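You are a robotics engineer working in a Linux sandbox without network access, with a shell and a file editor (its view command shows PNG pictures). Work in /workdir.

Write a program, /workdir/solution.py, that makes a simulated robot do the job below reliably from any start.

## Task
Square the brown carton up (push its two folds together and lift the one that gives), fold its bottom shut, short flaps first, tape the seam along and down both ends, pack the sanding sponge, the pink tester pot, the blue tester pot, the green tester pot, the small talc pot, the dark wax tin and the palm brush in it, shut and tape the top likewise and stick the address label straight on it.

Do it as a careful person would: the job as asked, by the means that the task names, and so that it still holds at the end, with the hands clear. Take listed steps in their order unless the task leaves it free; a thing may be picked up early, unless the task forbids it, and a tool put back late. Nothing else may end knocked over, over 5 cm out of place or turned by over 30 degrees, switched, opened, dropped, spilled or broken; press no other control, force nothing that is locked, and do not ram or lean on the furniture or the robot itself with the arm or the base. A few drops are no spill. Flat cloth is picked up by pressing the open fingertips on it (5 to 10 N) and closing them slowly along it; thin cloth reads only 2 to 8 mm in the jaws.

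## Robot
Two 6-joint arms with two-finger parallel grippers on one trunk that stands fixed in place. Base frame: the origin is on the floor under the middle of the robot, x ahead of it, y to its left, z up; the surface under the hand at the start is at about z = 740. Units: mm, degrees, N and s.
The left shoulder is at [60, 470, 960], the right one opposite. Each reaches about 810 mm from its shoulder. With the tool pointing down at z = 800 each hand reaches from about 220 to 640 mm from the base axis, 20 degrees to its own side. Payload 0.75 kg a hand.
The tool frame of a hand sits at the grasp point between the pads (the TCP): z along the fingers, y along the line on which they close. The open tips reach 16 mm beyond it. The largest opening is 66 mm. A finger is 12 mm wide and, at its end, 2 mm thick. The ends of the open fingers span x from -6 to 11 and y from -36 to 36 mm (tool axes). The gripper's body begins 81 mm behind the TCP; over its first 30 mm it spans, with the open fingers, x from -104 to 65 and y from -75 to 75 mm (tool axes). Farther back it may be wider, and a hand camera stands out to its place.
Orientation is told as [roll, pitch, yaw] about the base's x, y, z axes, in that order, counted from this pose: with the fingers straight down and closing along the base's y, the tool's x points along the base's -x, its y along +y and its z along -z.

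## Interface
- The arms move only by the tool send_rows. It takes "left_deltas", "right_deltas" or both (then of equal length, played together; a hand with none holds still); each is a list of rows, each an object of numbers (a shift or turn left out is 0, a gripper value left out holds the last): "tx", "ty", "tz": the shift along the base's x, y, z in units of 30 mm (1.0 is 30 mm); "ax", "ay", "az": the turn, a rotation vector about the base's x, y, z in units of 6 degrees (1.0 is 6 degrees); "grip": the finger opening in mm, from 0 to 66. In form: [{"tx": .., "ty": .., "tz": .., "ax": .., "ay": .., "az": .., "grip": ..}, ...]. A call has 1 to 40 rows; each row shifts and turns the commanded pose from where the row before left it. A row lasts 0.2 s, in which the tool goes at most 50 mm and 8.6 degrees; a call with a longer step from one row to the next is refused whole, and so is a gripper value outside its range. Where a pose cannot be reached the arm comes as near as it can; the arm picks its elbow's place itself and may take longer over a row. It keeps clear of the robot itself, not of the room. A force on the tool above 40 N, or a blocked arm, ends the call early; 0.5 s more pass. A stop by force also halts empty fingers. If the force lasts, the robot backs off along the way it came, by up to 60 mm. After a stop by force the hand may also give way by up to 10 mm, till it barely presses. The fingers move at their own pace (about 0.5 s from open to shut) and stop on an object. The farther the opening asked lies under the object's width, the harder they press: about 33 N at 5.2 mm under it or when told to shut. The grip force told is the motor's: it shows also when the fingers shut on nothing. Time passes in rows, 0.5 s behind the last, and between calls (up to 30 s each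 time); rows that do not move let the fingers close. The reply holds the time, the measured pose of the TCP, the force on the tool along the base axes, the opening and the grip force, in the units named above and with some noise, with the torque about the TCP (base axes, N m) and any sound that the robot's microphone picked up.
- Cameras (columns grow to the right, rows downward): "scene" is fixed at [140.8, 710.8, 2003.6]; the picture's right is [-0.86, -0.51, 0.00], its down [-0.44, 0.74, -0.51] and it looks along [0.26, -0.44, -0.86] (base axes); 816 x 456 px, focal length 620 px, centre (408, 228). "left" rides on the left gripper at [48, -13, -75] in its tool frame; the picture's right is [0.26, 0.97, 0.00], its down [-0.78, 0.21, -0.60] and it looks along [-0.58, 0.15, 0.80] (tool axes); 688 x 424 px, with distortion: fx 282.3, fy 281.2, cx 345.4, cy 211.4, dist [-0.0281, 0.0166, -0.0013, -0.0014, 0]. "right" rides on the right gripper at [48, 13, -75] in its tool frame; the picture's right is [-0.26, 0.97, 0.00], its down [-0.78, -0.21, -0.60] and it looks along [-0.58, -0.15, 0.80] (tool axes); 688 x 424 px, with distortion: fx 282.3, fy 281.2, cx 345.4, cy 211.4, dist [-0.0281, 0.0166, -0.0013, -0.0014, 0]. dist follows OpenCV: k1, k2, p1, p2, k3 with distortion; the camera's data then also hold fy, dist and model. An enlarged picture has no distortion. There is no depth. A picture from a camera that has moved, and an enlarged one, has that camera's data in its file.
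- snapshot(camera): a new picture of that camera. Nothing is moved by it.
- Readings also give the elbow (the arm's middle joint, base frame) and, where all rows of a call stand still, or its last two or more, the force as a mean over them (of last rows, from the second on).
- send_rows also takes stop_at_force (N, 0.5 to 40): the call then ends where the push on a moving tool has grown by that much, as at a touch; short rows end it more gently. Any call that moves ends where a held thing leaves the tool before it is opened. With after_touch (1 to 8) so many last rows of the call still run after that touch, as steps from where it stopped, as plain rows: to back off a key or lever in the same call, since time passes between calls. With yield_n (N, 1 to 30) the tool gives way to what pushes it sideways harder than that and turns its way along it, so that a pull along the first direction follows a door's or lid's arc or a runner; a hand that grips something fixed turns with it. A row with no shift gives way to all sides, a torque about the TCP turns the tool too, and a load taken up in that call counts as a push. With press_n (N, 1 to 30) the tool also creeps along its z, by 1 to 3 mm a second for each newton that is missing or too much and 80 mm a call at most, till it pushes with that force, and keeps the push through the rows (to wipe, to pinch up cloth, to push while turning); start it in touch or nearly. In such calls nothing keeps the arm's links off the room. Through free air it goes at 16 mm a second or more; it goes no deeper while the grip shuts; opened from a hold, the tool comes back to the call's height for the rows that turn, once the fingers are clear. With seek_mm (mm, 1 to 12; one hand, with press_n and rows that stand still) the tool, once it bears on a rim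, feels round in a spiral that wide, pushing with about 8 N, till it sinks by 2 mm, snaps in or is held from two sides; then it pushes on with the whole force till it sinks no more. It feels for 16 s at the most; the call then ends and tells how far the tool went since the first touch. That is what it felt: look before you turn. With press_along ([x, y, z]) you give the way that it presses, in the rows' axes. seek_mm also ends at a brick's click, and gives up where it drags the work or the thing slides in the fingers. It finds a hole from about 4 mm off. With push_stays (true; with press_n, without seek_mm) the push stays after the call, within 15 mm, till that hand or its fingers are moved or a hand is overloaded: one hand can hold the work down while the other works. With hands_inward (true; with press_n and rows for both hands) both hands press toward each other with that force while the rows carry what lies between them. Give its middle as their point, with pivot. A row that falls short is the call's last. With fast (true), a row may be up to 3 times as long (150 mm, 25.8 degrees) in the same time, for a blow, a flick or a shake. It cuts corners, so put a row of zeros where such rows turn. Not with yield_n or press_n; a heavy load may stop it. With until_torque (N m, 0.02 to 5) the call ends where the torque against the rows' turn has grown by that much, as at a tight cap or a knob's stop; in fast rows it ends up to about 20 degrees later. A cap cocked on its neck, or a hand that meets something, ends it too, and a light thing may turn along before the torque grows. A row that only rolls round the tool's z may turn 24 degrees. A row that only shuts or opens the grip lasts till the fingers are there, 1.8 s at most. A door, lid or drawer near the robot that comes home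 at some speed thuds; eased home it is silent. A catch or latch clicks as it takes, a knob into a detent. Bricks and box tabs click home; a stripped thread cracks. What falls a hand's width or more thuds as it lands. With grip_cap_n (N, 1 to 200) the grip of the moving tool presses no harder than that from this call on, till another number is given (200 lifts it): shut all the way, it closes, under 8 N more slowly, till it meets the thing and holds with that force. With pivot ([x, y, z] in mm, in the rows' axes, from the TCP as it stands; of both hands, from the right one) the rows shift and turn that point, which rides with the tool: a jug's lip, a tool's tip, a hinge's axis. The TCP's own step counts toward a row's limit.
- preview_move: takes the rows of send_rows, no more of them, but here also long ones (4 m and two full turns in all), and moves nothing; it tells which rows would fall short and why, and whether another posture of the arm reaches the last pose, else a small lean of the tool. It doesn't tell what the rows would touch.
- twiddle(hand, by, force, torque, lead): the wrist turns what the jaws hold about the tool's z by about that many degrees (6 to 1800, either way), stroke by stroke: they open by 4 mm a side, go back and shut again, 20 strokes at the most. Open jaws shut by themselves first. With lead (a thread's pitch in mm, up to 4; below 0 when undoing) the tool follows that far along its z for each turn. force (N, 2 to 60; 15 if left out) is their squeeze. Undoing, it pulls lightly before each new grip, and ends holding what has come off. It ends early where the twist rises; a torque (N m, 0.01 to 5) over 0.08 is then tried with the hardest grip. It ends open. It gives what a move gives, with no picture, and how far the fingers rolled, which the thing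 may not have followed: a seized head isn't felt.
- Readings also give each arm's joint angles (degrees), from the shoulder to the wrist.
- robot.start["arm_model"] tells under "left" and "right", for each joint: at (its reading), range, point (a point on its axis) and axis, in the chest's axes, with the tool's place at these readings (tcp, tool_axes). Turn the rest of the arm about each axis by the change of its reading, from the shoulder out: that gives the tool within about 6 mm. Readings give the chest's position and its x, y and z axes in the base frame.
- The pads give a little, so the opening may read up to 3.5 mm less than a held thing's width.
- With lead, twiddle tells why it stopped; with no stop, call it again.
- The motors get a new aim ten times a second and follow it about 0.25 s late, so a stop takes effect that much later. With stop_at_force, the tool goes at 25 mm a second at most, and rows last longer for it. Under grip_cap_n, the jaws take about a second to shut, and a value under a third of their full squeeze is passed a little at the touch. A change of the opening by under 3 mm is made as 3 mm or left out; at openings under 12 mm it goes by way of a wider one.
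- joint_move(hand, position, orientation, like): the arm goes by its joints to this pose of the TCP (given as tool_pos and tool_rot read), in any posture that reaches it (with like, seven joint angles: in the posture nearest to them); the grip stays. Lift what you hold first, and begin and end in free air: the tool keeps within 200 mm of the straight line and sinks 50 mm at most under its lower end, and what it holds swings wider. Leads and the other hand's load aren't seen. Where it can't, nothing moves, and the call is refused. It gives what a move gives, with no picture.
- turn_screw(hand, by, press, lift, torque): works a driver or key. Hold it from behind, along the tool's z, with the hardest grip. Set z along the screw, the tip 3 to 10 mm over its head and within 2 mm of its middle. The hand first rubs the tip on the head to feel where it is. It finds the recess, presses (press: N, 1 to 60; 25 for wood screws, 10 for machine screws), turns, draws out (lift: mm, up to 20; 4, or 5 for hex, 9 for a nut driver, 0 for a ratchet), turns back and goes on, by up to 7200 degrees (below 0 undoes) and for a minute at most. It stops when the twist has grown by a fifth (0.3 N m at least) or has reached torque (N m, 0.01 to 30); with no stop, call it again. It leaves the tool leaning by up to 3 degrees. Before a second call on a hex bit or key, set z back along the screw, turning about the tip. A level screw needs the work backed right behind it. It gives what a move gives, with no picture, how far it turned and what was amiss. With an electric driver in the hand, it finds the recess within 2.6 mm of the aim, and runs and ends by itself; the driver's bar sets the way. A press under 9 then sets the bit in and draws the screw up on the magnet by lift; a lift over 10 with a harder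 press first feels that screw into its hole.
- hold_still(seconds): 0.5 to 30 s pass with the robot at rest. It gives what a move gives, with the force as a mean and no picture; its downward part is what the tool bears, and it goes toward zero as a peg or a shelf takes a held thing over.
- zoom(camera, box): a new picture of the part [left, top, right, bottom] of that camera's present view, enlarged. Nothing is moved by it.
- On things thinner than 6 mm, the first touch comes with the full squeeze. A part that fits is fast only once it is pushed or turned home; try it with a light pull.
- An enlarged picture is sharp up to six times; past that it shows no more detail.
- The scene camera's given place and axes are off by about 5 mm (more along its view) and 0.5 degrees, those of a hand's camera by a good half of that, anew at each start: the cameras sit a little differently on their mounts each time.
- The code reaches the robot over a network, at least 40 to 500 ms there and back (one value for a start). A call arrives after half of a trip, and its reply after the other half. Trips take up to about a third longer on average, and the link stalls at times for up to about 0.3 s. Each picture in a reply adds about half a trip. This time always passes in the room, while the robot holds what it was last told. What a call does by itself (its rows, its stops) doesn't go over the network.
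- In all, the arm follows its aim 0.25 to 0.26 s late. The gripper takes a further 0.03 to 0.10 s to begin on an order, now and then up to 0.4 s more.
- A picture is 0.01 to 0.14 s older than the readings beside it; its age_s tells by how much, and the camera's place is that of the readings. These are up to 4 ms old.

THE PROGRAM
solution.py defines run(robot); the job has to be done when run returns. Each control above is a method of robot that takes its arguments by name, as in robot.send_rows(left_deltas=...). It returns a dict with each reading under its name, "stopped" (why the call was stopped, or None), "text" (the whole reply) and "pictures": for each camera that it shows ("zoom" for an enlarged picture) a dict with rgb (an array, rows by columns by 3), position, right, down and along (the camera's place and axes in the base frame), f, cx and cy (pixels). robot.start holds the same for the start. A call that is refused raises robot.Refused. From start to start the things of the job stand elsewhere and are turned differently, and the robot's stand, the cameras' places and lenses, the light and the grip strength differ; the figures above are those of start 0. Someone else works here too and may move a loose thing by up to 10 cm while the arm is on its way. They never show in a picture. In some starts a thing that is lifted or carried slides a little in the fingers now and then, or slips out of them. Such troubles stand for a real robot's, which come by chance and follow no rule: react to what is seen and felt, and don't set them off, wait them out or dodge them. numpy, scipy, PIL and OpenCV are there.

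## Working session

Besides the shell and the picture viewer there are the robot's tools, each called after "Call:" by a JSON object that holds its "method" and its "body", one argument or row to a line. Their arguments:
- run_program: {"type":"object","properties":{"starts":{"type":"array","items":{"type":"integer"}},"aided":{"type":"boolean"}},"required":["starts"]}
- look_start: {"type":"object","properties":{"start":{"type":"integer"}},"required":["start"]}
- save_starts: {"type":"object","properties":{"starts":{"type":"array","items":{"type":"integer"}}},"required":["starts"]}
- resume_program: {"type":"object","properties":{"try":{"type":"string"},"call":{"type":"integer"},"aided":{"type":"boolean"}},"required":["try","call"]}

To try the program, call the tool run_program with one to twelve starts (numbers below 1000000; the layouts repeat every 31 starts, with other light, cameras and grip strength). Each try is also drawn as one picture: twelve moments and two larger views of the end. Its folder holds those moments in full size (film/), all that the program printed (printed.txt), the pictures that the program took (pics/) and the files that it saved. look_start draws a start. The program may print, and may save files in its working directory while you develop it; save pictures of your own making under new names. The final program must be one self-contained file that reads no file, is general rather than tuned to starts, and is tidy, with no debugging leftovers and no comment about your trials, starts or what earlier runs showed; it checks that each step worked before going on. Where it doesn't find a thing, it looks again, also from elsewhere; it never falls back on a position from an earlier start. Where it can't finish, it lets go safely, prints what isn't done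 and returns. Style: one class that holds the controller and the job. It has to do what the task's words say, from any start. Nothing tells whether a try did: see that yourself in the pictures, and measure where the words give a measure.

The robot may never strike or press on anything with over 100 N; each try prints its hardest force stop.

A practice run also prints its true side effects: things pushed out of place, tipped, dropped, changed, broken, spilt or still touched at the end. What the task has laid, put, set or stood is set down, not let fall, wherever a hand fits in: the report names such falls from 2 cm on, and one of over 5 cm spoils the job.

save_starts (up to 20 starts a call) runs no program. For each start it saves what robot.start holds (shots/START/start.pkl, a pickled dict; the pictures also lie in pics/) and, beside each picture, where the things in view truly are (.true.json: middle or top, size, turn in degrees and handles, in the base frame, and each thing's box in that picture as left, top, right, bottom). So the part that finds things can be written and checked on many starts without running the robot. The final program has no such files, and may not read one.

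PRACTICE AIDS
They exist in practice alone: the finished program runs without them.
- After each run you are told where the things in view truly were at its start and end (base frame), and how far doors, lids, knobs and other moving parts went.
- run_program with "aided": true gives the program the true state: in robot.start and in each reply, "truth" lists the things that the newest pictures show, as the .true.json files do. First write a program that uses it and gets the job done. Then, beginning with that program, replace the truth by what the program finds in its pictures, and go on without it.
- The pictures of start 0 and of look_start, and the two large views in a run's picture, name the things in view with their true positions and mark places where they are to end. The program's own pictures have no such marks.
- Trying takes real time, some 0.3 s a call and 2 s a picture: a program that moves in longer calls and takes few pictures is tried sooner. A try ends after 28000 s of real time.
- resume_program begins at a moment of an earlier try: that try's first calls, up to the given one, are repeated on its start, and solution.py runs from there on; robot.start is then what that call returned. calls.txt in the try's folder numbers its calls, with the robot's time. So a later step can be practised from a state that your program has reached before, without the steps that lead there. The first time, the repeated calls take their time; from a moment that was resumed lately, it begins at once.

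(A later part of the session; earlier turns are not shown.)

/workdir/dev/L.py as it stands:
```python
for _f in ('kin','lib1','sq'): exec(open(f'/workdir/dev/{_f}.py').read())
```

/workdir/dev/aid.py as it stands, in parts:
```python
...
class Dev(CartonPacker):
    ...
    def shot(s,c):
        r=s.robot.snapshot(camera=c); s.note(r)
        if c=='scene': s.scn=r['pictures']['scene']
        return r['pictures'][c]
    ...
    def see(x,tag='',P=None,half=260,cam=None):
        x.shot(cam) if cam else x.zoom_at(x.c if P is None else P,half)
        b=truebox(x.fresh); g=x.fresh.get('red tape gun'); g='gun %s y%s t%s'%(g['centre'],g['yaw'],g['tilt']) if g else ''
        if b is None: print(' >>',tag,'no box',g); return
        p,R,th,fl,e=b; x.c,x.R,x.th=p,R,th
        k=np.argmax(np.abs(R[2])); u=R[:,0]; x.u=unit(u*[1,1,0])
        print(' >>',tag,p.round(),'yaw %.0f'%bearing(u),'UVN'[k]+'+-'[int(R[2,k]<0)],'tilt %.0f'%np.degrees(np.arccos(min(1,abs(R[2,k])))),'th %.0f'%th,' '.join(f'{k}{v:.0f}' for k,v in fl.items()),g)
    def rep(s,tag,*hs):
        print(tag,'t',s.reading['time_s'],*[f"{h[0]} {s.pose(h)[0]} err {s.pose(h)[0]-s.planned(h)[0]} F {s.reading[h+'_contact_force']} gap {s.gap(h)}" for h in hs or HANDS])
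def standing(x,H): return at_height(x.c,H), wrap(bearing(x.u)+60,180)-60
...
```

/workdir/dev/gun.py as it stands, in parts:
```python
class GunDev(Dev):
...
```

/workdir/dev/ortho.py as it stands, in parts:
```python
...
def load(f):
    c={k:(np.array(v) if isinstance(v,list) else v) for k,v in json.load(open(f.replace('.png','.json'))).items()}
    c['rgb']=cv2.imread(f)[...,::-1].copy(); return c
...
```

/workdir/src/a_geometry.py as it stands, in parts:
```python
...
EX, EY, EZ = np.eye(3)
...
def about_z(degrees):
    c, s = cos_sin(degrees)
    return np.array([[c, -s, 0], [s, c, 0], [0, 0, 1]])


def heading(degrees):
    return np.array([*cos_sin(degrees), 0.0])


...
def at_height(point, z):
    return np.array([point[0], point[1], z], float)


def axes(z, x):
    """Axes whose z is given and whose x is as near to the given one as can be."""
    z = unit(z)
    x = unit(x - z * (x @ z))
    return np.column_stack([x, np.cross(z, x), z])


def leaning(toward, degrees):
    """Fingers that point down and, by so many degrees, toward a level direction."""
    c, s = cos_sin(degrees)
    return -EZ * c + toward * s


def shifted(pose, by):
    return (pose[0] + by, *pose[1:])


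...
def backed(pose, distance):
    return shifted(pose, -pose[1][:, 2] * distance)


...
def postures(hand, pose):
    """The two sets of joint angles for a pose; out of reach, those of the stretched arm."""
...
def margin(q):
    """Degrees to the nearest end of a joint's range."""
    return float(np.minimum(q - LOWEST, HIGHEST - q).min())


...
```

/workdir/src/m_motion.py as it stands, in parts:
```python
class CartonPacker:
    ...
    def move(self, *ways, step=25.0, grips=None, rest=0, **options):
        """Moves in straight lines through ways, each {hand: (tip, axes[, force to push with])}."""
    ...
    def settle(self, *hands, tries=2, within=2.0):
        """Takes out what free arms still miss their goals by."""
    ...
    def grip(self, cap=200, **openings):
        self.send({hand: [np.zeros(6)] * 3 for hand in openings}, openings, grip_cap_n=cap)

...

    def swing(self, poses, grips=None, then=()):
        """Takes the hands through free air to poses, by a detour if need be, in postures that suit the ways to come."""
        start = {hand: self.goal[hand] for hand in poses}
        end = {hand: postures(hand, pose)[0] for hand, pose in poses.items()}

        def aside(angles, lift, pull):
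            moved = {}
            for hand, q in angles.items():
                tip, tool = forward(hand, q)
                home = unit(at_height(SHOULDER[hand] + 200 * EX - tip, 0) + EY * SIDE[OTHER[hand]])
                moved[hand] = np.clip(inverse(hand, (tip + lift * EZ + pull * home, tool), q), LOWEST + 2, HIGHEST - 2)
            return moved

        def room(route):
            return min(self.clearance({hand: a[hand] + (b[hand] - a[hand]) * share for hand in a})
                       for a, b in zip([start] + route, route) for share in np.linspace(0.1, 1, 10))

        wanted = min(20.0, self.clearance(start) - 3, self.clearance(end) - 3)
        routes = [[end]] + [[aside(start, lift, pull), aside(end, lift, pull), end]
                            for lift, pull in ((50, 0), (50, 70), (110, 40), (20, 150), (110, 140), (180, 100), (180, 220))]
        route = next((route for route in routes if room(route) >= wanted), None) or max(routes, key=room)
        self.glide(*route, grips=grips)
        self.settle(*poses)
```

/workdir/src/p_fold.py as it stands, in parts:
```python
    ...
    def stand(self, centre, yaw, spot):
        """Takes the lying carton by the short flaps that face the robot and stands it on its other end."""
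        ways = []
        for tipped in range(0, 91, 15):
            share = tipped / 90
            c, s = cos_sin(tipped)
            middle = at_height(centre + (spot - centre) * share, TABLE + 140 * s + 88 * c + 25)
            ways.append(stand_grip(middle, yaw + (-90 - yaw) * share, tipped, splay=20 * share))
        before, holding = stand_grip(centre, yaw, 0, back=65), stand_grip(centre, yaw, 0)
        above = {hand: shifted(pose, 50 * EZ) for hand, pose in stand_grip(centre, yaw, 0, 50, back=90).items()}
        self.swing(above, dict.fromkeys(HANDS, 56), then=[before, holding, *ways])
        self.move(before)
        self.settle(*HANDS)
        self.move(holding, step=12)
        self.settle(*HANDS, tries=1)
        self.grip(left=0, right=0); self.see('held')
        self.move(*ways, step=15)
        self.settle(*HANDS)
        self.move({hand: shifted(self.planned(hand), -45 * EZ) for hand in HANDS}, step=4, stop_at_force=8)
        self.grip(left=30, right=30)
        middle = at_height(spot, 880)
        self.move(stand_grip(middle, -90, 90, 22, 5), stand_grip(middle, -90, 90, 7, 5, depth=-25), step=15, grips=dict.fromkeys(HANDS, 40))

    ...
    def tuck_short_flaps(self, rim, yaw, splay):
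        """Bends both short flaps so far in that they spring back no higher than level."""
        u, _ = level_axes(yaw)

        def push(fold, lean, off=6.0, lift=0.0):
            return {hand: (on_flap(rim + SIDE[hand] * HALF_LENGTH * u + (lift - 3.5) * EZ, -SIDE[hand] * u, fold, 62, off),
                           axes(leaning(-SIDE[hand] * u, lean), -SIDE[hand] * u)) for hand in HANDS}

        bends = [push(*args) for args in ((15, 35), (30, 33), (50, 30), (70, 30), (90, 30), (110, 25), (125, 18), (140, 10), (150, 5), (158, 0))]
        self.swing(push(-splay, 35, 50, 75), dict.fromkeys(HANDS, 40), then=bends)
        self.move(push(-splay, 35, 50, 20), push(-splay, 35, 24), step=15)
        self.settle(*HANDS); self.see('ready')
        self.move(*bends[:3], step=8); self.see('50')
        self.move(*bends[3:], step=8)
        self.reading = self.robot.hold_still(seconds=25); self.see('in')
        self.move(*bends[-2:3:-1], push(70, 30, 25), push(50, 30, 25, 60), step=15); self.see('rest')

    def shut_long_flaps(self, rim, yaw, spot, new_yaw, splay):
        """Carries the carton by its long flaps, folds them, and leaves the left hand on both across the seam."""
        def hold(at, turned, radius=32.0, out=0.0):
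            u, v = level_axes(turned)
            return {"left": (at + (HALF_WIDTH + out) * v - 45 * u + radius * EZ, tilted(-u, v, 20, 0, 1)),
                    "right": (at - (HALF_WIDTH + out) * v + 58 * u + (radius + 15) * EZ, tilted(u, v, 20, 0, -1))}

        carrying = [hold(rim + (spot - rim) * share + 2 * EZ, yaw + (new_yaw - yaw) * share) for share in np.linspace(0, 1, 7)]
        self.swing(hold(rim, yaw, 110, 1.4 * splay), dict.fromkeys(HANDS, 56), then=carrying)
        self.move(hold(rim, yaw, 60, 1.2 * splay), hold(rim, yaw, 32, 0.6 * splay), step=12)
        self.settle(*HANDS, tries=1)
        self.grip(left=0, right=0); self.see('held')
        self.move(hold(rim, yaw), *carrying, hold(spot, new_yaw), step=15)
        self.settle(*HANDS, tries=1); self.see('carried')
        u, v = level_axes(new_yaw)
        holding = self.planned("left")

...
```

```bash
cd /workdir; cat src/q_tape.py src/r_turn.py src/s_pack.py
```

```text
    # ---- Taping ----

    def on_gun(self, roller, frame):
        """The right hand's pose that puts the gun it holds there."""
        return roller + frame @ self.gun_hold[0], frame @ self.gun_hold[1]

    def roller(self):
        tip, tool = self.pose("right")
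        return tip + tool @ self.lever["right"]

    def hold_gun(self, hold):
        self.gun_hold = place, frame = hold
        self.lever["right"] = -frame.T @ place
        self.load["right"] = (GUN_WEIGHT[0], frame.T @ (GUN_WEIGHT[1] - place))
        self.carried["right"] = [np.column_stack([(GUN_BALLS[:, :3] - place) @ frame, GUN_BALLS[:, 3]])]

    def take_gun(self, roller, yaw):
        """Takes the gun by its handle, as near to the roll as the fingers go."""
        self.gun_hold = GUN_HOLD
        along = heading(yaw)
        grasp = self.on_gun(roller, about_z(yaw))
        self.swing({"right": shifted(backed(grasp, 70), 60 * EZ)}, {"right": 50})
        self.move({"right": backed(grasp, 60)}, {"right": shifted(grasp, 9 * EZ - 6 * along)}, step=12)
        self.settle("right")
        self.touch("right", -EZ, 25)
        self.shift(right=3 * EZ)
        self.touch("right", along, 16)
        self.shift(right=-3 * along)
        self.grip(right=0); self.look('gripped', cam='right')
        self.gun_rest = self.pose("right")
        self.hold_gun(GUN_HOLD)
        self.shift(right=170 * EZ - 30 * EY)

    def return_gun(self):
        above = shifted(self.gun_rest, 170 * EZ - 30 * EY)
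        self.move({"right": above}, {"right": shifted(self.gun_rest, 35 * EZ)})
        self.settle("right")
        self.touch("right", -EZ, 50)
        self.lever["right"], self.load["right"], self.carried["right"] = np.zeros(3), None, []
        self.move({"right": self.planned("right")})
        self.grip(right=50)
        self.move({"right": backed(self.planned("right"), 70)}, step=12)
        self.shift(right=100 * EZ)

    def tape(self, top, yaw, depth):
        """Runs the gun up the far end, along the seam and down the near end; tells whether the strip is whole."""
        u, v = level_axes(yaw)
        wall = HALF_LENGTH + 3 + ROLLER

        def at(along, up, lean, inward=0.0, down=0.0, aside=0.0):
            return {"right": (*self.on_gun(top + along * u + aside * v + up * EZ, gun_axes(-u, lean)), inward * u - down * EZ)}

        def place():
            offset = self.roller() - top
            return offset @ u, offset[2]

        self.move(at(wall + 36, -20, 8, aside=-130), at(wall + 36, -50, 4))
        self.settle("right")
        self.gauge_gun(top, yaw)
        self.move(at(wall + 18, -52, 4))
        self.settle("right")
        self.sounds.clear()
        self.move(at(wall, -52, 4), at(wall, -52, 4, -7), step=6, rest=3); print('press', np.round(place()))
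        self.move(at(wall, -12, 4, -7), step=6); print('up', np.round(place()))
        edge = place()[0]
        for landing in (edge - 18, edge - 25, edge - 32):
            self.move(at(edge + 3, 0, 4, -5), at(edge + 3, 12, 4, -2), at(edge, 24, 4), at(landing + 6, 28, 4), step=5); print('over', np.round(place()))
            self.move(at(landing, 26, 4), step=5)
            self.settle("right"); print('above', np.round(place()))
            self.move(at(landing, 18, 4, 0, 2), at(landing, 14, 4, -1, 8), step=4, rest=1); print('landed', np.round(place()))
            if place()[1] > 5:
                break
        self.move(at(landing - 8, ROLLER, 5, -1, 16), at(50, ROLLER, 10, -1, 16), step=8, rest=2); self.look('50')
        steady = (top + 60 * v + 10 * u, tilted(-u, v, 20, 35, 1))
        self.move({"left": self.planned("left")})
        self.shift(left=25 * EZ)
        self.move({"left": shifted(steady, 20 * EZ - 30 * u)}, grips={"left": 0})
        self.move({"left": shifted(steady, 20 * EZ)}, {"left": steady}, {"left": (*steady, -22 * EZ)}, step=6, rest=2)
        height = place()[1]
        self.move(at(0, height, 20, -1, 13), at(-95, height, 48, -1, 12), step=8, rest=2)
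        last = place()
        height = last[1]
        for along in range(-99, -150, -4):
            self.move(at(along, height, 48, 0, 9), step=8)
            if place()[1] < last[1] - 4:
                break
            last = place()
        level = last[1] - ROLLER; print('corner', np.round(last), np.round(place()))
        for beyond in (15, 21, 27):
            if place()[1] < last[1] - 9 and place()[0] < last[0] - 12:
                break
            self.move(at(last[0] - beyond, level + 4, 49), at(last[0] - beyond, level - 10, 50), step=5); print('past', np.round(place()))
        end = last[0] - 8
        self.move(at(end, level - 8, 52, 3), at(end, level - 12, 54, 7), step=4, rest=2); print('below', np.round(place()))
        self.move(at(end, level - depth, 54, 7), step=5, rest=2)
        lowest = level - depth - np.clip(place()[1] - level + depth, 0, 12)
        self.move(at(end, lowest, 54, 7), step=5, rest=1); self.look('down', top - u * 130 - EZ * 30, 120)
        whole = "snap" not in self.sounds and self.sounds.count("rip") >= 6 and place()[1] < level - depth + 14
        for out, lean in ((0, 48), (0, 43), (-3, 38)):
            if "snap" not in self.sounds:
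                self.move(at(end + out, lowest, lean, 4), step=5, rest=2)
        self.move(at(end - 40, level - depth + 5, 35), at(end - 50, 50, 10)); self.look('off', top - u * 130 - EZ * 30, 120)
        self.move({"left": self.planned("left")})
        self.shift(left=100 * EZ + 120 * v)
        self.move(at(-60, 60, 10, aside=-60), at(wall, 40, 10, aside=-130))
        return whole

    # ---- Turning over ----

    def insist(self, way, step):
        """Goes to a way's poses, taking its forces up again after a stop."""
        for _ in range(3):
            if self.move(way, step=step):
                return
            self.move({hand: (*self.planned(hand), pose[2]) for hand, pose in way.items()})

    def turn_over(self, top, yaw, spot):
        """Takes two opposite corners between the open fingers, rolls the carton over and sets it on its bottom."""
        pinch = corner_pinch
        def log(t): self.see(t); self.rep('')
        low, high, down = top - 78 * EZ, at_height(spot, 950), at_height(spot, TABLE + 78)
        first, last = yaw - bearing(CORNER), -80.0
        self.swing(shifted_way(pinch(low, first, 0, 35, off=65), 30 * EZ), dict.fromkeys(HANDS, 50))
        self.move(pinch(low, first, 0, 25, off=45))
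        self.settle(*HANDS)
        self.move(pinch(low, first, 0, 25), pinch(low, first, 0, 25, 14), step=6, rest=2)
        self.grip(12, left=40, right=40); log('pinched')
        self.insist(pinch(low + 25 * EZ, first, 0, 25, 14), 10)
        self.insist(pinch(high, last, 0, 0, 14), 10); log('up')
        for roll in (60, 120, 180):
            self.insist(pinch(high, last, roll, 0, 14), 15)
        log('180')
        self.insist(pinch(high - 60 * EZ, last, 180, 25, 14), 10); log('mid')
        self.insist(pinch(down + 15 * EZ, last, 180, 32, 14), 10); log('low')
        self.insist(pinch(down - 10 * EZ, last, 180, 32, 12), 4); log('down')
        self.move(pinch(down - 10 * EZ, last, 180, 32), grips=dict.fromkeys(HANDS, 54), grip_cap_n=200)
        self.move(pinch(down, last, 180, 32, off=40), shifted_way(pinch(down, last, 180, 45, off=75), 120 * EZ), step=15)

    def swivel(self, top, yaw, spot):
        """Slides the shut carton to a spot and turns it there until its seam runs across in front of the robot."""
        here, there = top - 28 * EZ, at_height(spot, top[2] - 28)
        first = yaw - bearing(CORNER)
        self.swing(shifted_way(corner_pinch(here, first, 180, 45, off=60), 50 * EZ), dict.fromkeys(HANDS, 50))
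        self.move(corner_pinch(here, first, 180, 40, off=42))
        self.settle(*HANDS)
        self.move(corner_pinch(here, first, 180, 40), corner_pinch(here, first, 180, 40, 9), step=6, rest=2); self.see('pinched')
        for share in (0.5, 1.0):
            self.insist(corner_pinch(here + (there - here) * share, first + (-112 - first) * share, 180, 40, 9), 10)
        self.move(corner_pinch(there, -112, 180, 40, off=35), shifted_way(corner_pinch(there, -112, 180, 50, off=60), 110 * EZ), step=12)

    # ---- Packing ----

    def spread_flaps(self, rim, yaw, spot):
        """Takes the upright carton by its short flaps to a spot and bends all four flaps outward to a funnel."""
        def both(fold, at=spot, turned=-90.0, radius=50.0):
            return {hand: short_flap_grip(at, turned, hand, fold, -20, radius) for hand in HANDS}

        self.swing(both(-10, rim, yaw, 115), dict.fromkeys(HANDS, 56))
        self.move(both(-3, rim, yaw), step=12)
        self.settle(*HANDS, tries=1)
        self.grip(left=0, right=0); self.see('held')
        self.move(*(both(-3, rim + (spot - rim) * share + 5 * EZ, yaw + (-90 - yaw) * share) for share in (0, 0.5, 1)), both(-3), step=15)
        self.move(both(-25), both(-50), step=10, rest=15); self.see('bent')
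        self.move(both(-24), step=10)
        self.grip(left=30, right=30)
        self.move(both(-24, radius=120), step=20); self.see('short')
        u, v = level_axes(-90.0)

        def push(fold, off=4.0, lift=0.0):
            return {hand: (on_flap(spot - SIDE[hand] * HALF_WIDTH * v + lift * EZ, -SIDE[hand] * v, fold, 62, off),
                           tilted(SIDE[hand] * u, v, 35, 0, -1)) for hand in HANDS}

        self.swing(push(0, 12, 70), dict.fromkeys(HANDS, 0))
        self.move(push(0, 12), step=15)
        self.settle(*HANDS); self.see('in')
        self.move(push(15), push(35), push(55), step=8, rest=15); self.see('bent')
        self.move(push(35), push(15), push(10, 4, 90), step=15); self.see('long')

    def ease(self, hand, poses):
        """How well an arm takes these poses: the least of its joints' margins and its clearance."""
        q = postures(hand, poses[0])[0]
        least = np.inf
        for pose in poses:
            q = inverse(hand, pose, q)
            least = min(least, margin(q) + 10, 1.5 * (q[2] - 32), self.clearance({hand: q}, "table"))
        return least

    def grasp_for(self, name, foot, yaw, others):
        """The left hand's best pose on one of the goods, given the middles and radii of those around."""
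        good = GOODS[name]

        def worth(turned, lean):
            tip = foot + (good.height - BITE) * EZ + heading(turned) * (0 if yaw is None else SPONGE_OFFSET)
            frame = tilted(heading(turned), heading(turned + 90), lean, 0, 1)
            fingers = [tip + side * 36 * frame[:, 1] for side in (-1, 1)]
            room = min((norm((finger - middle)[:2]) - radius for finger in fingers for middle, radius in others), default=50)
            ease = self.ease("left", [backed((tip + 40 * EZ, frame), 60), (tip, frame)])
            return 0.5 * min(ease, 50) + min(room, 25) - 0.5 * abs(lean - good.lean) + 3 * min(ease - 20, 0), (tip, frame)

        turns = np.arange(0, 360, 15) if yaw is None else (yaw, yaw + 180)
        return max((worth(turned, good.lean + more) for turned in turns for more in (0, -10, 10, -20, 20)), key=lambda pair: pair[0])[1]

    def pick(self, name):
        """Lifts one of the goods with the left hand; gives its foot as seen from the fingertips."""
        foot, yaw, others = self.find_good(name)
        grasp = self.grasp_for(name, foot, yaw, others)
        self.swing({"left": backed(shifted(grasp, 40 * EZ), 60)}, {"left": 66})
        self.move({"left": shifted(grasp, 32 * EZ)})
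        self.settle("left")
        self.move({"left": grasp}, step=10)
        self.settle("left", tries=1)
        self.grip(18, left=0)
        tip, tool = self.pose("left")
        self.shift(left=110 * EZ); self.rep(name, 'left')
        hold = tool.T @ (foot - tip) * [1, 0, 1]
        self.carried["left"] = [np.array([[*(hold + tool.T @ EZ * GOODS[name].height / 2), 36.0 if yaw is None else 54.0]])]
        return hold

    def put_in(self, name, hold, rim, yaw):
        good = GOODS[name]
        u, v = level_axes(yaw)
        camera, across = level_axes(yaw + good.camera)
        inward = across * (-1 if (good.place[0] * u + good.place[1] * v) @ across > 0 else 1)
        frame = tilted(camera, inward, good.lean, good.tilt, 1)

        def at(place, height):
            foot = at_height(rim + place[0] * u + place[1] * v, FLOOR + good.width / 2 * cos_sin(good.tilt)[1] + height)
            return {"left": (foot - frame @ hold, frame)}

        entry = at(good.entry, 110)["left"]
        homeward = unit(at_height(SHOULDER["left"] - rim, 0))
        above = {"left": (at_height(entry[0], 1000), turn(np.cross(EZ, homeward) * 15) @ frame)}
        self.swing(above)
        self.move(at(good.entry, 110), at(good.entry, 60), step=18)
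        self.settle("left", tries=1)
        self.move(at(good.entry, 7), step=10)
        self.move(at(good.place, 6), at(good.place, 1), step=6)
        self.grip(left=good.width + 8)
        self.carried["left"] = []
        self.move({"left": backed(at(good.place, 4)["left"], 30)}, step=8)
        self.move(at(good.entry, 110), above, step=18)

    def gather(self, rim, yaw):
        """Pushes the tall goods together in the carton's middle with the open fingers."""
        u, v = level_axes(yaw)

        def at(along, z, lean):
            return {"left": (at_height(rim + along * u, z), tilted(u, v, lean, 0, -1))}

        self.swing(at(-10, 990, -15), {"left": 58})
        self.move(at(-30, 890, 0), at(-80, 825, 24), step=18)
        self.settle("left", tries=1)
        self.move(at(-84, 768, 26), at(-46, 768, 8), at(-56, 775, 12), step=7)
        self.move(at(-45, 830, 5), at(-30, 890, 0), at(-10, 990, -15), step=18)
```

```bash
cd /workdir; cat dev/aid.py dev/gun.py dev/mk.sh dev/e.py
```

```text
import pickle,time
np.set_printoptions(precision=1,suppress=True,linewidth=200)
cs=cos_sin
def watchdog(sec=900):
    import threading,os,sys
    def die(): print('WATCHDOG'); sys.stdout.flush(); os._exit(3)
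    t=threading.Timer(sec,die); t.daemon=True; t.start()
def truebox(T):
    """box frame from truth parts: centre, R=[U,V(top),N], theta, flap angles"""
    th=90.
    for k,g in (('left',0),('right',0),('back',1)):
        t=T.get(f'brown carton {k} wall')
        if t: th=180-t['now'] if g else t['now']
    c,s=cs(th); e=np.array([c,0,s]); V=EY; m=e*85
    W={'front':(np.zeros(3),EZ),'back':(e*170,-EZ),'left':(-120*EX+m,np.array([s,0,-c])),'right':(120*EX+m,-np.array([s,0,-c]))}
    A=[];B=[];fl={}
    for k,(p,n) in W.items():
        t=T.get('brown carton' if k=='front' else f'brown carton {k} wall')
        if t: A.append(p-n*1.8-m); B.append(t['centre'])
        for e2,sg in (('bottom',-1),('top',1)):
            t=T.get(f'brown carton {k} {e2} flap')
            if t:
                h=p+V*sg*(55.5 if k in('front','back') else 52); a,b=cs(t['now']); d=V*sg*a+n*b; o=V*sg*b-n*a
                A+=[h+d*42.5+o*1.8-m,h-m]; B+=[t['centre'],t['pivot']]; fl[k[0]+e2[0]]=t['now']
    if len(A)<3: return None
    A=np.array(A);B=np.array(B,float)
    R=Rotation.align_vectors(B-B.mean(0),A-A.mean(0))[0].as_matrix(); p=B.mean(0)-R@A.mean(0)
    return p,R,th,fl,np.abs(A@R.T+p-B).max()
class Dev(CartonPacker):
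    def __init__(s,robot,sec=900):
        watchdog(sec); s.truth={}; s.fresh={}; s.note(robot.start); s.scn=robot.start.get('pictures',{}).get('scene')
        if 'left_tool_pos' not in robot.start: robot.start=robot.send_rows(left_deltas=[{}])
        super().__init__(robot); s.c=np.array([400,20,850.])
    def note(s,r): s.fresh={t['name']:t for t in r.get('truth',[])}; s.truth.update(s.fresh)
    def follow(s,steps,*a,**k):
        for h in steps[0]:
            m=min(steps,key=lambda e:margin(e[h][0]))[h][0]
            if margin(m)<0: print('  !! limit',h,m)
        r=super().follow(steps,*a,**k)
        for l in s.reading.get('text','').split('\n'):
            if l.startswith('heard'): print('  ~',s.reading['time_s'],l)
        if not r and 'stop_at_force' not in k: print('  !! stopped',s.reading['time_s'],s.reading['stopped'][:110])
        return r
    def shot(s,c):
        r=s.robot.snapshot(camera=c); s.note(r)
        if c=='scene': s.scn=r['pictures']['scene']
        return r['pictures'][c]
    def zoom_at(s,P,half):
        if s.scn is None: s.shot('scene')
        cam=s.scn; H,W=456,816; d=np.asarray(P,float)-cam['position']; z=d@cam['along']
        u=cam['cx']+cam['f']*(d@cam['right'])/z; v=cam['cy']+cam['f']*(d@cam['down'])/z
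        hh=min(half*cam['f']/z,H/2); hw=hh*W/H; u=np.clip(u,hw,W-hw); v=np.clip(v,hh,H-hh)
        r=s.robot.zoom(camera='scene',box=[int(max(0,u-hw)),int(max(0,v-hh)),int(min(W,u+hw)),int(min(H,v+hh))]); s.note(r); return r['pictures']['zoom']
    def see(x,tag='',P=None,half=260,cam=None):
        x.shot(cam) if cam else x.zoom_at(x.c if P is None else P,half)
        b=truebox(x.fresh); g=x.fresh.get('red tape gun'); g='gun %s y%s t%s'%(g['centre'],g['yaw'],g['tilt']) if g else ''
        if b is None: print(' >>',tag,'no box',g); return
        p,R,th,fl,e=b; x.c,x.R,x.th=p,R,th
        k=np.argmax(np.abs(R[2])); u=R[:,0]; x.u=unit(u*[1,1,0])
        print(' >>',tag,p.round(),'yaw %.0f'%bearing(u),'UVN'[k]+'+-'[int(R[2,k]<0)],'tilt %.0f'%np.degrees(np.arccos(min(1,abs(R[2,k])))),'th %.0f'%th,' '.join(f'{k}{v:.0f}' for k,v in fl.items()),g)
    def rep(s,tag,*hs):
        print(tag,'t',s.reading['time_s'],*[f"{h[0]} {s.pose(h)[0]} err {s.pose(h)[0]-s.planned(h)[0]} F {s.reading[h+'_contact_force']} gap {s.gap(h)}" for h in hs or HANDS])
def standing(x,H): return at_height(x.c,H), wrap(bearing(x.u)+60,180)-60
def block(x,half): x.blocks['carton']=(x.c.copy(),about_z(bearing(x.u)),np.array(half,float))
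def find_good(x,name):
    T=x.truth; t=T[name]; foot=at_height(t['centre'],TABLE)
    return foot,(t['yaw'] if 'sponge' in name else None),[(np.array(T[k]['centre']),45 if 'sponge' in k else GOODS[k].width/2) for k in GOODS if k!=name and k in T]
Dev.find_good=find_good
def contents(x):
    u,v=level_axes(wrap(bearing(x.u)+90,180)-90)
    print('   ',*[f"{k.split()[0]}({(t['centre']-x.c)@u:.0f},{(t['centre']-x.c)@v:.0f},{t['centre'][2]:.0f} t{t['tilt']}"+(f" y{t['yaw']}" if 'sponge' in k else '')+')' for k,t in x.truth.items() if k in GOODS and norm(t['centre']-x.c)<170])
class GunDev(Dev):
    def look(x,tag,P=None,half=200,cam=None):
        x.shot(cam) if cam else x.zoom_at(x.c+EZ*60 if P is None else P,half); t=x.fresh.get('red tape gun',{})
        tip,R=x.pose('right'); G=R@x.gun_hold[1].T; P=tip-G@x.gun_hold[0]; b=truebox(x.fresh)
        u,v=level_axes(x.yaw); B=np.column_stack([u,v,EZ]); tp,Rp=x.planned('right'); Pp=tp-Rp@x.gun_hold[1].T@x.gun_hold[0]
        print(tag,'t',x.reading['time_s'],'roller',(P-x.top)@B,'err',(P-Pp)@B,'F',(x.reading['right_contact_force']@B).round(),
              *(['c',G.T@(np.array(t['centre'])-P)] if t else []),*([b[0].round(),*[round(v) for k,v in b[3].items() if k in('fb','bb','ft','bt')]] if b else []))
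        return t,G
    def gauge_gun(x,top,yaw):
        t,G=x.look('gauge',top+heading(yaw)*175+EZ*50); tip,R=x.pose('right')
        if t:
            G2=G@about_y(t['tilt']-np.degrees(np.arccos(G[2,2]))); P2=np.array(t['centre'])-G2@[-141,50,0]
            x.hold_gun((G2.T@(tip-P2),G2.T@R))
#!/bin/bash
cd /workdir; cat src/[a-y]_*.py dev/aid.py "$@" > solution.py; python3 -c "import ast;ast.parse(open('solution.py').read())"
def run(robot):
    x=GunDev(robot,1500); x.shot('scene'); x.see('start'); x.rep=lambda *a:0
    x.force['left']=-24*EZ; x.aim['left']=x.command('left')
    x.top,x.yaw=standing(x,858.); x.blocks['carton']=(at_height(x.top,800),about_z(x.yaw),np.array([125,90,60.]))
    x.take_gun(np.array([477+141,-233-50,ROLLER_HEIGHT]),0)
    print('whole',x.tape(x.top,x.yaw,60),x.sounds); x.see('taped')
    x.return_gun(); x.see('end')
    x.swivel(*standing(x,858.),np.array([390,-10,0.])); x.see('swivelled')
```

```bash
cd /workdir; python3 - <<'E'
import json,glob
d=json.load(open(glob.glob('shots/9/pics/*scene.true.json')[0]))
d=d if isinstance(d,list) else d.get('things',d)
for t in d: print({k:v for k,v in t.items() if k!='box'})
E
cat dev/an2.py dev/cal2.py dev/fake.py tmp/t.py; tail -12 runs/074_start9/calls.txt
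```

```text
{'name': 'brown carton', 'centre': [427.0, 141.0, 742.0], 'size': [240.0, 111.0, 4.0], 'yaw': -87.0, 'tilt': 0, 'foot_top_z': [740.0, 743.0]}
{'name': 'sanding sponge', 'centre': [427.0, 377.0, 752.0], 'size': [90.0, 50.0, 25.0], 'yaw': 69.0, 'tilt': 0, 'foot_top_z': [740.0, 765.0]}
{'name': 'brown carton inside', 'top': [377.0, 139.0, 828.0], 'size': [228.0, 158.0], 'yaw': -87.0}
{'name': 'pink tester pot', 'centre': [332.0, 340.0, 762.0], 'size': [44.0, 44.0, 44.0], 'yaw': -96.0, 'tilt': 0, 'foot_top_z': [740.0, 784.0]}
{'name': 'blue tester pot', 'centre': [435.0, 478.0, 762.0], 'size': [44.0, 44.0, 44.0], 'yaw': 137.0, 'tilt': 0, 'foot_top_z': [740.0, 784.0]}
{'name': 'green tester pot', 'centre': [331.0, 558.0, 762.0], 'size': [44.0, 44.0, 44.0], 'yaw': 155.0, 'tilt': 0, 'foot_top_z': [740.0, 784.0]}
{'name': 'small talc pot', 'centre': [517.0, 519.0, 762.0], 'size': [52.0, 52.0, 44.0], 'yaw': -69.0, 'tilt': 0, 'foot_top_z': [740.0, 784.0]}
{'name': 'dark wax tin', 'centre': [302.0, 414.0, 753.0], 'size': [54.0, 54.0, 26.0], 'yaw': -56.0, 'tilt': 0, 'foot_top_z': [740.0, 766.0]}
{'name': 'palm brush', 'centre': [270.0, 278.0, 761.0], 'size': [38.0, 38.0, 43.0], 'yaw': 70.0, 'tilt': 0, 'foot_top_z': [740.0, 783.0]}
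{'name': 'address label', 'centre': [518.0, -369.0, 815.0], 'size': [76.0, 114.0, 0.0], 'yaw': -87.0, 'tilt': 0, 'foot_top_z': [814.0, 816.0]}
{'name': 'brown carton back bottom flap', 'centre': [337.0, -34.0, 752.0], 'handles': [[304.0, -74.0, 752.0]], 'moves': 'turns', 'axis': [0.05, -1.0, 0.0], 'pivot': [380.0, -31.0, 752.0], 'now': 0.0, 'shut_open': [90.0, 0.0]}
{'name': 'brown carton front bottom flap', 'centre': [328.0, 136.0, 742.0], 'handles': [[291.0, 173.0, 742.0]], 'moves': 'turns', 'axis': [-0.05, 1.0, 0.0], 'pivot': [371.0, 138.0, 742.0], 'now': 0.0, 'shut_open': [90.0, 0.0]}
{'name': 'brown carton left bottom flap', 'centre': [330.0, 171.0, 749.0], 'handles': [[297.0, 142.0, 750.0]], 'moves': 'turns', 'axis': [0.05, -1.0, 0.03], 'pivot': [373.0, 174.0, 749.0], 'now': 0.0, 'shut_open': [90.0, 0.0]}
{'name': 'brown carton back wall', 'centre': [436.0, -28.0, 752.0], 'moves': 'turns', 'axis': [-1.0, -0.05, 0.0], 'pivot': [442.0, -148.0, 750.0], 'now': 178.0, 'shut_open': [90.0, 0.0]}
{'name': 'brown carton left wall', 'centre': [425.0, 176.0, 749.0], 'moves': 'turns', 'axis': [-1.0, -0.05, 0.0], 'pivot': [429.0, 91.0, 750.0], 'now': 2.0, 'shut_open': [90.0, 0.0]}
{'name': 'brown carton back top flap', 'centre': [534.0, -23.0, 752.0], 'handles': [[569.0, -21.0, 752.0]], 'moves': 'turns', 'axis': [-0.05, 1.0, 0.0], 'pivot': [491.0, -26.0, 752.0], 'now': 0.0, 'shut_open': [90.0, 0.0]}
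import sys,pickle,json,cv2,glob; sys.path.insert(0,'dev')
import numpy as np
def proj(c,P):
    d=P-c['position']; z=d@c['along']
    return np.stack([c['cx']+c['f']*(d@c['right'])/z,c['cy']+c['f']*(d@c['down'])/z],-1)
def ortho(c,z,x0,x1,y0,y1,res=2):
    xs=np.arange(x1,x0,-res); ys=np.arange(y1,y0,-res)
    P=np.stack(np.broadcast_arrays(xs[:,None],ys[None,:],z),-1).astype(float)
    uv=proj(c,P).astype(np.float32)
    return cv2.remap(c['rgb'],uv[...,0],uv[...,1],cv2.INTER_LINEAR)
def truth(s):
    T={}
    for f in glob.glob(f'shots/{s}/pics/*.true.json'):
        for t in json.load(open(f))['things']: T[t['name']]=t
    return T
if __name__=='__main__':
  ims=[]
  for s in range(20):
    st=pickle.load(open(f'shots/{s}/start.pkl','rb')); T=truth(s)
    i=T['brown carton inside']; a=np.radians(i['yaw']); u=np.array([np.cos(a),np.sin(a)]); v=np.array([-u[1],u[0]])
    c=np.array(i['top'][:2])+49.5*v
    im=ortho(st['pictures']['scene'],742.,100,760,-620,660,3.2)
    L=T['address label']['centre']
    out=f"{s:2d} c {c.round()} yaw {i['yaw']} c-L {(c-L[:2]).round()} "
    for k,t in T.items():
        if 'size' in t and 'centre' in t and t['centre'][2]<770 and 'carton' not in k and ('pot' in k or 'tin' in k or 'brush' in k or 'sponge' in k or 'gun' in k):
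            d=np.array(t['centre'][:2])-c; U,V=d@u,d@v
            if U>-215 or 'gun' in k: out+=f" {k.split()[-1]}({U:.0f},{V:.0f})"+(f"y{t['yaw']}" if 'gun' in k else '')
    print(out)
    cv2.putText(im,str(s),(5,20),0,0.7,(255,255,0),2); ims.append(im)
  M=np.vstack([np.hstack(ims[i:i+4]) for i in range(0,20,4)])
  cv2.imwrite('tmp/m.png',M[...,::-1])
exec(open('dev/L.py').read())
from scipy.optimize import least_squares
np.set_printoptions(precision=2,suppress=True)
def camR(c): 
    M=np.array([c['right'],c['down'],c['along']]).T; U,_,V=np.linalg.svd(M); return U@V
def proj(c,P,p,R):
    d=(P-p)@R; x,y=d[:,0]/d[:,2],d[:,1]/d[:,2]; k1,k2,p1,p2,k3=c.get('dist',[0]*5); r=x*x+y*y; g=1+k1*r+k2*r*r+k3*r**3
    return np.c_[c['cx']+c['f']*(x*g+2*p1*x*y+p2*(r+2*x*x)),c['cy']+c.get('fy',c['f'])*(y*g+p1*(r+2*y*y)+2*p2*x*y)]
th=np.linspace(0,2*np.pi,24,endpoint=False)
def pts(t):
    n=t['name']
    if 'size' not in t or 'centre' not in t or 'box' not in t: return None
    c=np.array(t['centre']); s=np.array(t['size'])/2
    if 'pot' in n or 'tin' in n: return np.array([c+[s[0]*np.cos(a),s[0]*np.sin(a),z*s[2]] for a in th for z in(-1,1)])
    if n in('brown carton','sanding sponge','address label'): return np.array([c+rz(t['yaw'])@(s*[a,b,z]) for a in(-1,1) for b in(-1,1) for z in(-1,1)])
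def plates(T,S):
    i=pickle.load(open(f'runs/034_start{S}/cal.pkl','rb'))[-1]['truth']['brown carton inside']; out={}
    for n,t in T.items():
        if 'now' in t and n.startswith('brown') and 'box' in t:
            w=240 if ('front' in n or 'back' in n) else 170; l=85 if 'flap' in n else 111
            out[n]=np.array([np.array(t['centre'])+rz(i['yaw'])@(np.array([w/2-(2 if 'flap' in n else 0),l/2,1.8])*[a,b,z]) for a in(-1,1) for b in(-1,1) for z in(-1,1)])
    return out
def fk2(h,q,x,g):
    s=SIDE[h]; q=q+x[:6]+x[6:12]*g
    A=rotv([x[15],x[16],0])@rz(s*q[0]); e=SH[h]+x[12:15]+A@ry(q[1]+OFF)[:,2]*L1
    B=A@ry(q[1]+q[2]); w=e+B[:,2]*L2
    R=B@rz(s*q[3])@ry(q[4])@rz(s*q[5]); return w+R[:,2]*L3,R
def grav(h,q):
    p,R,e,w,J=fk(h,q,True); s=SIDE[h]
    m=[((SH[h]+e)/2,1.0,1),((e+w)/2,1.0,2),(w+R[:,2]*90,1.0,5)]; pt=[SH[h],SH[h],e,w,w,w]
    return np.array([sum(J[3:,j]@np.cross(c-pt[j],[0,0,-k*9.8])/1000 for c,k,n in m if j<=n) for j in range(6)])
for S in (9,3):
    log=pickle.load(open(f'runs/034_start{S}/cal.pkl','rb'))
    for h in HANDS:
        D=[]; A=[l for l in log if l['h']==h]
        for k,l in enumerate(A):
            if not l['pic']: continue
            c=l['pic']; P={n:pts(t) for n,t in l['truth'].items()}; P.update(plates(l['truth'],S)); O=[]
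            for n,p in P.items():
                if p is None: continue
                b=np.array(l['truth'][n]['box'],float)
                if b[:2].min()>-40 and b[2]<730 and b[3]<465: O.append((p,b))
            p0,Ra=fk(h,l['q']); mount=(Ra.T@(c['position']-p0),Ra.T@camR(c))
            if len(O)>=2: D.append((c,O,l['q'],mount,grav(h,l['q']),np.sign(l['q']-A[k-1]['q'])))
        def resid(x,mode):
            r=[]
            for c,O,q,m,g,sg in D:
                p,R=fk2(h,q+x[23:29]*sg+x[29:35]*np.tanh(g/0.1),x,g); cp=p+R@(m[0]+x[17:20]); cR=R@rotv(x[20:23])@m[1]
                for P,b in O: uv=proj(c,P,cp,cR); r+=list(np.r_[uv.min(0),uv.max(0)]-b)
            return np.array(r)
        for mode in ('off','off+comp','all'):
            sd=np.r_[[3]*6,[1e-4 if mode=='off' else 1]*6,[2 if mode=='all' else 1e-3]*3,[.5 if mode=='all' else 1e-3]*2,[3]*3,[.4]*3,[1 if mode=='all' else 1e-4]*12]
            o=least_squares(lambda z:np.r_[resid(z*sd,mode),z],np.zeros(35),loss='soft_l1',f_scale=1,max_nfev=15); x=o.x*sd; r=resid(x,mode)
            print(S,h,mode,len(D),'r0 %.1f'%np.median(np.abs(resid(x*0,0))),'med %.2f p90 %.2f'%(np.median(np.abs(r)),np.percentile(np.abs(r),90)),'off',x[:6],'comp',x[6:12],'cam',x[17:23])
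        print('    base',x[12:17],'lash',x[23:29],'glash',x[29:35])
        print('    tip err',np.array([fk2(h,d[2],x,d[4])[0]-fk(h,d[2])[0] for d in D])[:6].round().tolist())
"""dry run: kinematic fake robot, prints joint-limit warnings"""
import sys; sys.path.insert(0,'dev')
src=open('solution.py').read(); G={}; exec(src,G); globals().update(G)
class Fake:
    def __init__(s,truth):
        s.q={'left':np.array([20,-5,91,0,94,20.]),'right':np.array([59,55,22,0,104,59.])}; s.cmd={h:forward(h,s.q[h]) for h in HANDS}; s.g=dict.fromkeys(HANDS,66); s.t=0; s.n=0; s.truth=truth; s.start=s.r()
    def r(s,st=None):
        d=dict(text='',time_s=round(s.t,1),stopped=st,truth=s.truth)
        for h in HANDS:
            q=s.q[h]; p,R=forward(h,q); d[h+'_tool_pos']=p-R[:,2]*16; d[h+'_tool_rot']=Rotation.from_matrix(R@DOWN).as_euler('xyz',degrees=True); d[h+'_joint angles']=np.insert(q,2,0); d[h+'_finger_gap']=s.g[h]; d[h+'_contact_force']=[0,0,0]; d[h+'_wrist_torque']=[0,0,0]; d[h+'_gripper_force']=30
        return d
    def send_rows(s,**k):
        s.n+=1; assert s.n<5000
        for h in HANDS:
            for r in k.get(h+'_deltas',[]):
                p,R=s.cmd[h]; R2=turn([6*r.get(a,0) for a in('ax','ay','az')])@R; p=p-R[:,2]*16+np.array([30*r.get(a,0) for a in('tx','ty','tz')])+R2[:,2]*16; s.cmd[h]=(p,R2); s.q[h]=inverse(h,s.cmd[h],s.q[h]+SAG)-SAG; s.g[h]=max(3,r.get('grip',s.g[h]))
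        s.t+=.5+.2*len(k.get('left_deltas') or k.get('right_deltas')); return s.r()
    def hold_still(s,seconds): return s.r()
exec(open('dev/fake.py').read())
class D(Dev):
    def see(x,tag='',*a,**k): print(tag,'clear %.0f'%x.clearance(x.goal),x.goal['left'].round(),x.goal['right'].round())
    def rep(*a): pass
x=D(Fake([]),60); x.blocks.pop('table'); H=936.5; r=np.array([365,0,H])
x.crease_short_flaps(r,-90,r); x.tuck_short_flaps(r,-90); x.shut_long_flaps(r,-90,np.array([410,0,H]),-32); print(x.reading['time_s'])
483 911.7 s send_rows
484 912.9 s send_rows
485 913.8 s send_rows
486 915.0 s send_rows
487 916.1 s send_rows
488 916.9 s send_rows
489 920.2 s send_rows
490 920.4 s zoom
491 923.6 s send_rows
492 926.5 s send_rows
493 928.1 s send_rows
494 928.3 s zoom
```

```bash
cd /workdir; cat > src/t_label.py <<'E'

    # ---- Labelling ----

    def peel_label(self, middle, yaw):
        """Takes the label by the end that overhangs its feeder and draws it off; yaw points from that end to the other."""
        ahead = heading(yaw)
        nip = middle - (LABEL_HALF - 11) * ahead
        grasp = label_grip(nip, yaw, 25)
        self.swing({"right": shifted(backed(grasp, 60), 30 * EZ)}, {"right": 30})
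        self.move({"right": shifted(grasp, -30 * ahead)})
        self.settle("right"); self.see('before', nip, 90)
        self.move({"right": grasp}, step=6)
        self.settle("right", tries=1)
        self.grip(right=0); self.see('held', nip, 90); self.shot('right')
        self.move({"right": label_grip(nip - 40 * ahead + 12 * EZ, yaw, 25)}, step=5); self.see('40', nip, 120)
        self.move({"right": label_grip(nip - 110 * ahead + 40 * EZ, yaw, 20)}, step=5); self.see('110', nip, 140)
        self.move({"right": label_grip(nip - 120 * ahead + 130 * EZ, yaw, 20)}, step=15); self.see('up', nip - 70 * ahead + 100 * EZ, 140); self.shot('right')
E
cat >> src/b_poses.py <<'E'
LABEL_HALF, LABEL_HEIGHT = 57.0, 815.0


def label_grip(nip, yaw, pitch):
    """The right hand with one finger over and one under a label, pointing along yaw and so far down."""
    return nip, axes(leaning(heading(yaw), 90 - pitch), heading(yaw - 90))
E
cat > dev/e.py <<'E'
def lab(x): 
    t=x.fresh.get('address label'); print('    label',t and {k:v for k,v in t.items() if k not in('name','box')})
def run(robot):
    x=GunDev(robot,1500); x.shot('scene'); x.see('start')
    x.top,x.yaw=standing(x,858.); x.blocks['carton']=(at_height(x.top,800),about_z(x.yaw),np.array([125,90,60.]))
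    s=x.see; x.see=lambda *a,**k:(s(*a,**k),lab(x),x.rep('','right'))
    x.peel_label(np.array([518,-369,815.]),3)
E
dev/mk.sh dev/gun.py dev/e.py; python3 - <<'E'
exec(open('dev/fake.py').read())
for cam in (-90,90):
  for p in (10,25,45):
    for nip,yaw in (((472,-369,815),3),((350,-310,815),3),((350,-510,815),3),((525,-510,815),3),((525,-310,815),3),((400,-60,862),106),((400,-60,862),90),((400,-60,862),60)):
        ps=(np.array(nip,float),axes(leaning(heading(yaw),90-p),heading(yaw+cam)))
        print(cam,p,nip,yaw,*[f"{q.round()} m{margin(q):.0f}" for q in postures('right',ps)])
E
```

```text
-90 10 (472, -369, 815) 3 [  24.   40.  144. -159.   83.   91.] m16 [ 24.  40. 144.  21. -83. -89.] m22
-90 10 (350, -310, 815) 3 [  62.   42.  153. -122.   88.  103.] m25 [ 62.  42. 153.  58. -88. -77.] m17
-90 10 (350, -510, 815) 3 [-33.  54. 164. 141. 111.  67.] m14 [ -33.   54.  164.  -39. -111. -113.] m-6
-90 10 (525, -510, 815) 3 [-11.  40. 136. 165.  76.  91.] m10 [-11.  40. 136. -15. -76. -89.] m29
-90 10 (525, -310, 815) 3 [  31.   41.  129. -151.   71.   85.] m24 [ 31.  41. 129.  29. -71. -95.] m29
-90 10 (400, -60, 862) 106 [ 27.  45.  95.  92.  75. 131.] m25 [ 27.  45.  95. -88. -75. -49.] m25
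-90 10 (400, -60, 862) 90 [ 30.  39. 109. 111.  66. 120.] m31 [ 30.  39. 109. -69. -66. -60.] m31
-90 10 (400, -60, 862) 60 [ 44.  33. 125. 162.  59.  97.] m13 [ 44.  33. 125. -18. -59. -83.] m37
-90 25 (472, -369, 815) 3 [  23.   26.  144. -158.   56.   86.] m17 [ 23.  26. 144.  22. -56. -94.] m34
-90 25 (350, -310, 815) 3 [  58.   25.  156. -126.   65.   91.] m22 [ 58.  25. 156.  54. -65. -89.] m22
-90 25 (350, -510, 815) 3 [-28.  30. 168. 152.  81.  81.] m10 [-28.  30. 168. -28. -81. -99.] m10
-90 25 (525, -510, 815) 3 [-11.  28. 136. 164.  50.  95.] m11 [-11.  28. 136. -16. -50. -85.] m42
-90 25 (525, -310, 815) 3 [  29.   31.  129. -147.   47.   78.] m28 [  29.   31.  129.   33.  -47. -102.] m39
-90 25 (400, -60, 862) 106 [ 29.  38.  95.  79.  64. 142.] m32 [  29.   38.   95. -101.  -64.  -38.] m32
-90 25 (400, -60, 862) 90 [ 32.  32. 108.  97.  51. 135.] m38 [ 32.  32. 108. -83. -51. -45.] m38
-90 25 (400, -60, 862) 60 [ 45.  25. 123. 155.  34. 104.] m20 [ 45.  25. 123. -25. -34. -76.] m45
-90 45 (472, -369, 815) 3 [  20.   15.  137. -143.   20.   67.] m32 [  20.   15.  137.   37.  -20. -113.] m41
-90 45 (350, -310, 815) 3 [  48.    8.  152. -114.   33.   63.] m26 [  48.    8.  152.   66.  -33. -117.] m26
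-90 45 (350, -510, 815) 3 [-19.   2. 163. 149.  32. 101.] m15 [-19.   2. 163. -31. -32. -79.] m15
-90 45 (525, -510, 815) 3 [ -9.  20. 128. 146.  15. 115.] m29 [ -9.  20. 128. -34. -15. -65.] m50
-90 45 (525, -310, 815) 3 [  26.   23.  121. -114.   17.   41.] m47 [  26.   23.  121.   66.  -17. -139.] m36
-90 45 (400, -60, 862) 106 [ 35.  33.  90.  55.  55. 166.] m9 [  35.   33.   90. -125.  -55.  -14.] m37
-90 45 (400, -60, 862) 90 [ 37.  27. 101.  62.  39. 171.] m4 [  37.   27.  101. -118.  -39.   -9.] m43
-90 45 (400, -60, 862) 60 [  46.   21.  112.   73.   10. -172.] m3 [  46.   21.  112. -107.  -10.    8.] m49
90 10 (472, -369, 815) 3 [  24.   40.  144. -159.   83.  -89.] m16 [ 24.  40. 144.  21. -83.  91.] m22
90 10 (350, -310, 815) 3 [  62.   42.  153. -122.   88.  -77.] m25 [ 62.  42. 153.  58. -88. 103.] m17
90 10 (350, -510, 815) 3 [ -33.   54.  164.  141.  111. -113.] m14 [ -33.   54.  164.  -39. -111.   67.] m-6
90 10 (525, -510, 815) 3 [-11.  40. 136. 165.  76. -89.] m10 [-11.  40. 136. -15. -76.  91.] m29
90 10 (525, -310, 815) 3 [  31.   41.  129. -151.   71.  -95.] m24 [ 31.  41. 129.  29. -71.  85.] m29
90 10 (400, -60, 862) 106 [ 27.  45.  95.  92.  75. -49.] m25 [ 27.  45.  95. -88. -75. 131.] m25
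90 10 (400, -60, 862) 90 [ 30.  39. 109. 111.  66. -60.] m31 [ 30.  39. 109. -69. -66. 120.] m31
90 10 (400, -60, 862) 60 [ 44.  33. 125. 162.  59. -83.] m13 [ 44.  33. 125. -18. -59.  97.] m37
90 25 (472, -369, 815) 3 [  23.   26.  144. -158.   56.  -94.] m17 [ 23.  26. 144.  22. -56.  86.] m34
90 25 (350, -310, 815) 3 [  58.   25.  156. -126.   65.  -89.] m22 [ 58.  25. 156.  54. -65.  91.] m22
90 25 (350, -510, 815) 3 [-28.  30. 168. 152.  81. -99.] m10 [-28.  30. 168. -28. -81.  81.] m10
90 25 (525, -510, 815) 3 [-11.  28. 136. 164.  50. -85.] m11 [-11.  28. 136. -16. -50.  95.] m42
90 25 (525, -310, 815) 3 [  29.   31.  129. -147.   47. -102.] m28 [ 29.  31. 129.  33. -47.  78.] m39
90 25 (400, -60, 862) 106 [ 29.  38.  95.  79.  64. -38.] m32 [  29.   38.   95. -101.  -64.  142.] m32
90 25 (400, -60, 862) 90 [ 32.  32. 108.  97.  51. -45.] m38 [ 32.  32. 108. -83. -51. 135.] m38
90 25 (400, -60, 862) 60 [ 45.  25. 123. 155.  34. -76.] m20 [ 45.  25. 123. -25. -34. 104.] m45
90 45 (472, -369, 815) 3 [  20.   15.  137. -143.   20. -113.] m32 [ 20.  15. 137.  37. -20.  67.] m41
90 45 (350, -310, 815) 3 [  48.    8.  152. -114.   33. -117.] m26 [ 48.   8. 152.  66. -33.  63.] m26
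90 45 (350, -510, 815) 3 [-19.   2. 163. 149.  32. -79.] m15 [-19.   2. 163. -31. -32. 101.] m15
90 45 (525, -510, 815) 3 [ -9.  20. 128. 146.  15. -65.] m29 [ -9.  20. 128. -34. -15. 115.] m50
90 45 (525, -310, 815) 3 [  26.   23.  121. -114.   17. -139.] m36 [ 26.  23. 121.  66. -17.  41.] m47
90 45 (400, -60, 862) 106 [ 35.  33.  90.  55.  55. -14.] m37 [  35.   33.   90. -125.  -55.  166.] m9
90 45 (400, -60, 862) 90 [ 37.  27. 101.  62.  39.  -9.] m43 [  37.   27.  101. -118.  -39.  171.] m4
90 45 (400, -60, 862) 60 [ 46.  21. 112.  73.  10.   8.] m49 [  46.   21.  112. -107.  -10. -172.] m3
```

```bash
cd /workdir; python3 - <<'E'
import re
s=open('src/m_motion.py').read()
s=s.replace('''def swing(self, poses, grips=None, then=()):
        """Takes the hands through free air to poses, by a detour if need be, in postures that suit the ways to come."""''','''def swing(self, poses, grips=None, posture=0):
        """Takes the hands through free air to poses, by a detour if need be."""''').replace("postures(hand, pose)[0] for hand, pose in poses.items()}","postures(hand, pose)[posture] for hand, pose in poses.items()}")
open('src/m_motion.py','w').write(s)
s=open('src/p_fold.py').read()
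s=s.replace(", then=[before, holding, *ways])",")").replace(", then=bends)",")").replace(", then=carrying)",")")
open('src/p_fold.py','w').write(s)
s=open('src/t_label.py').read()
s=s.replace('{"right": 30})','{"right": 30}, posture=1)')
open('src/t_label.py','w').write(s)
E
dev/mk.sh dev/gun.py dev/e.py
```

```text
(no output)
```

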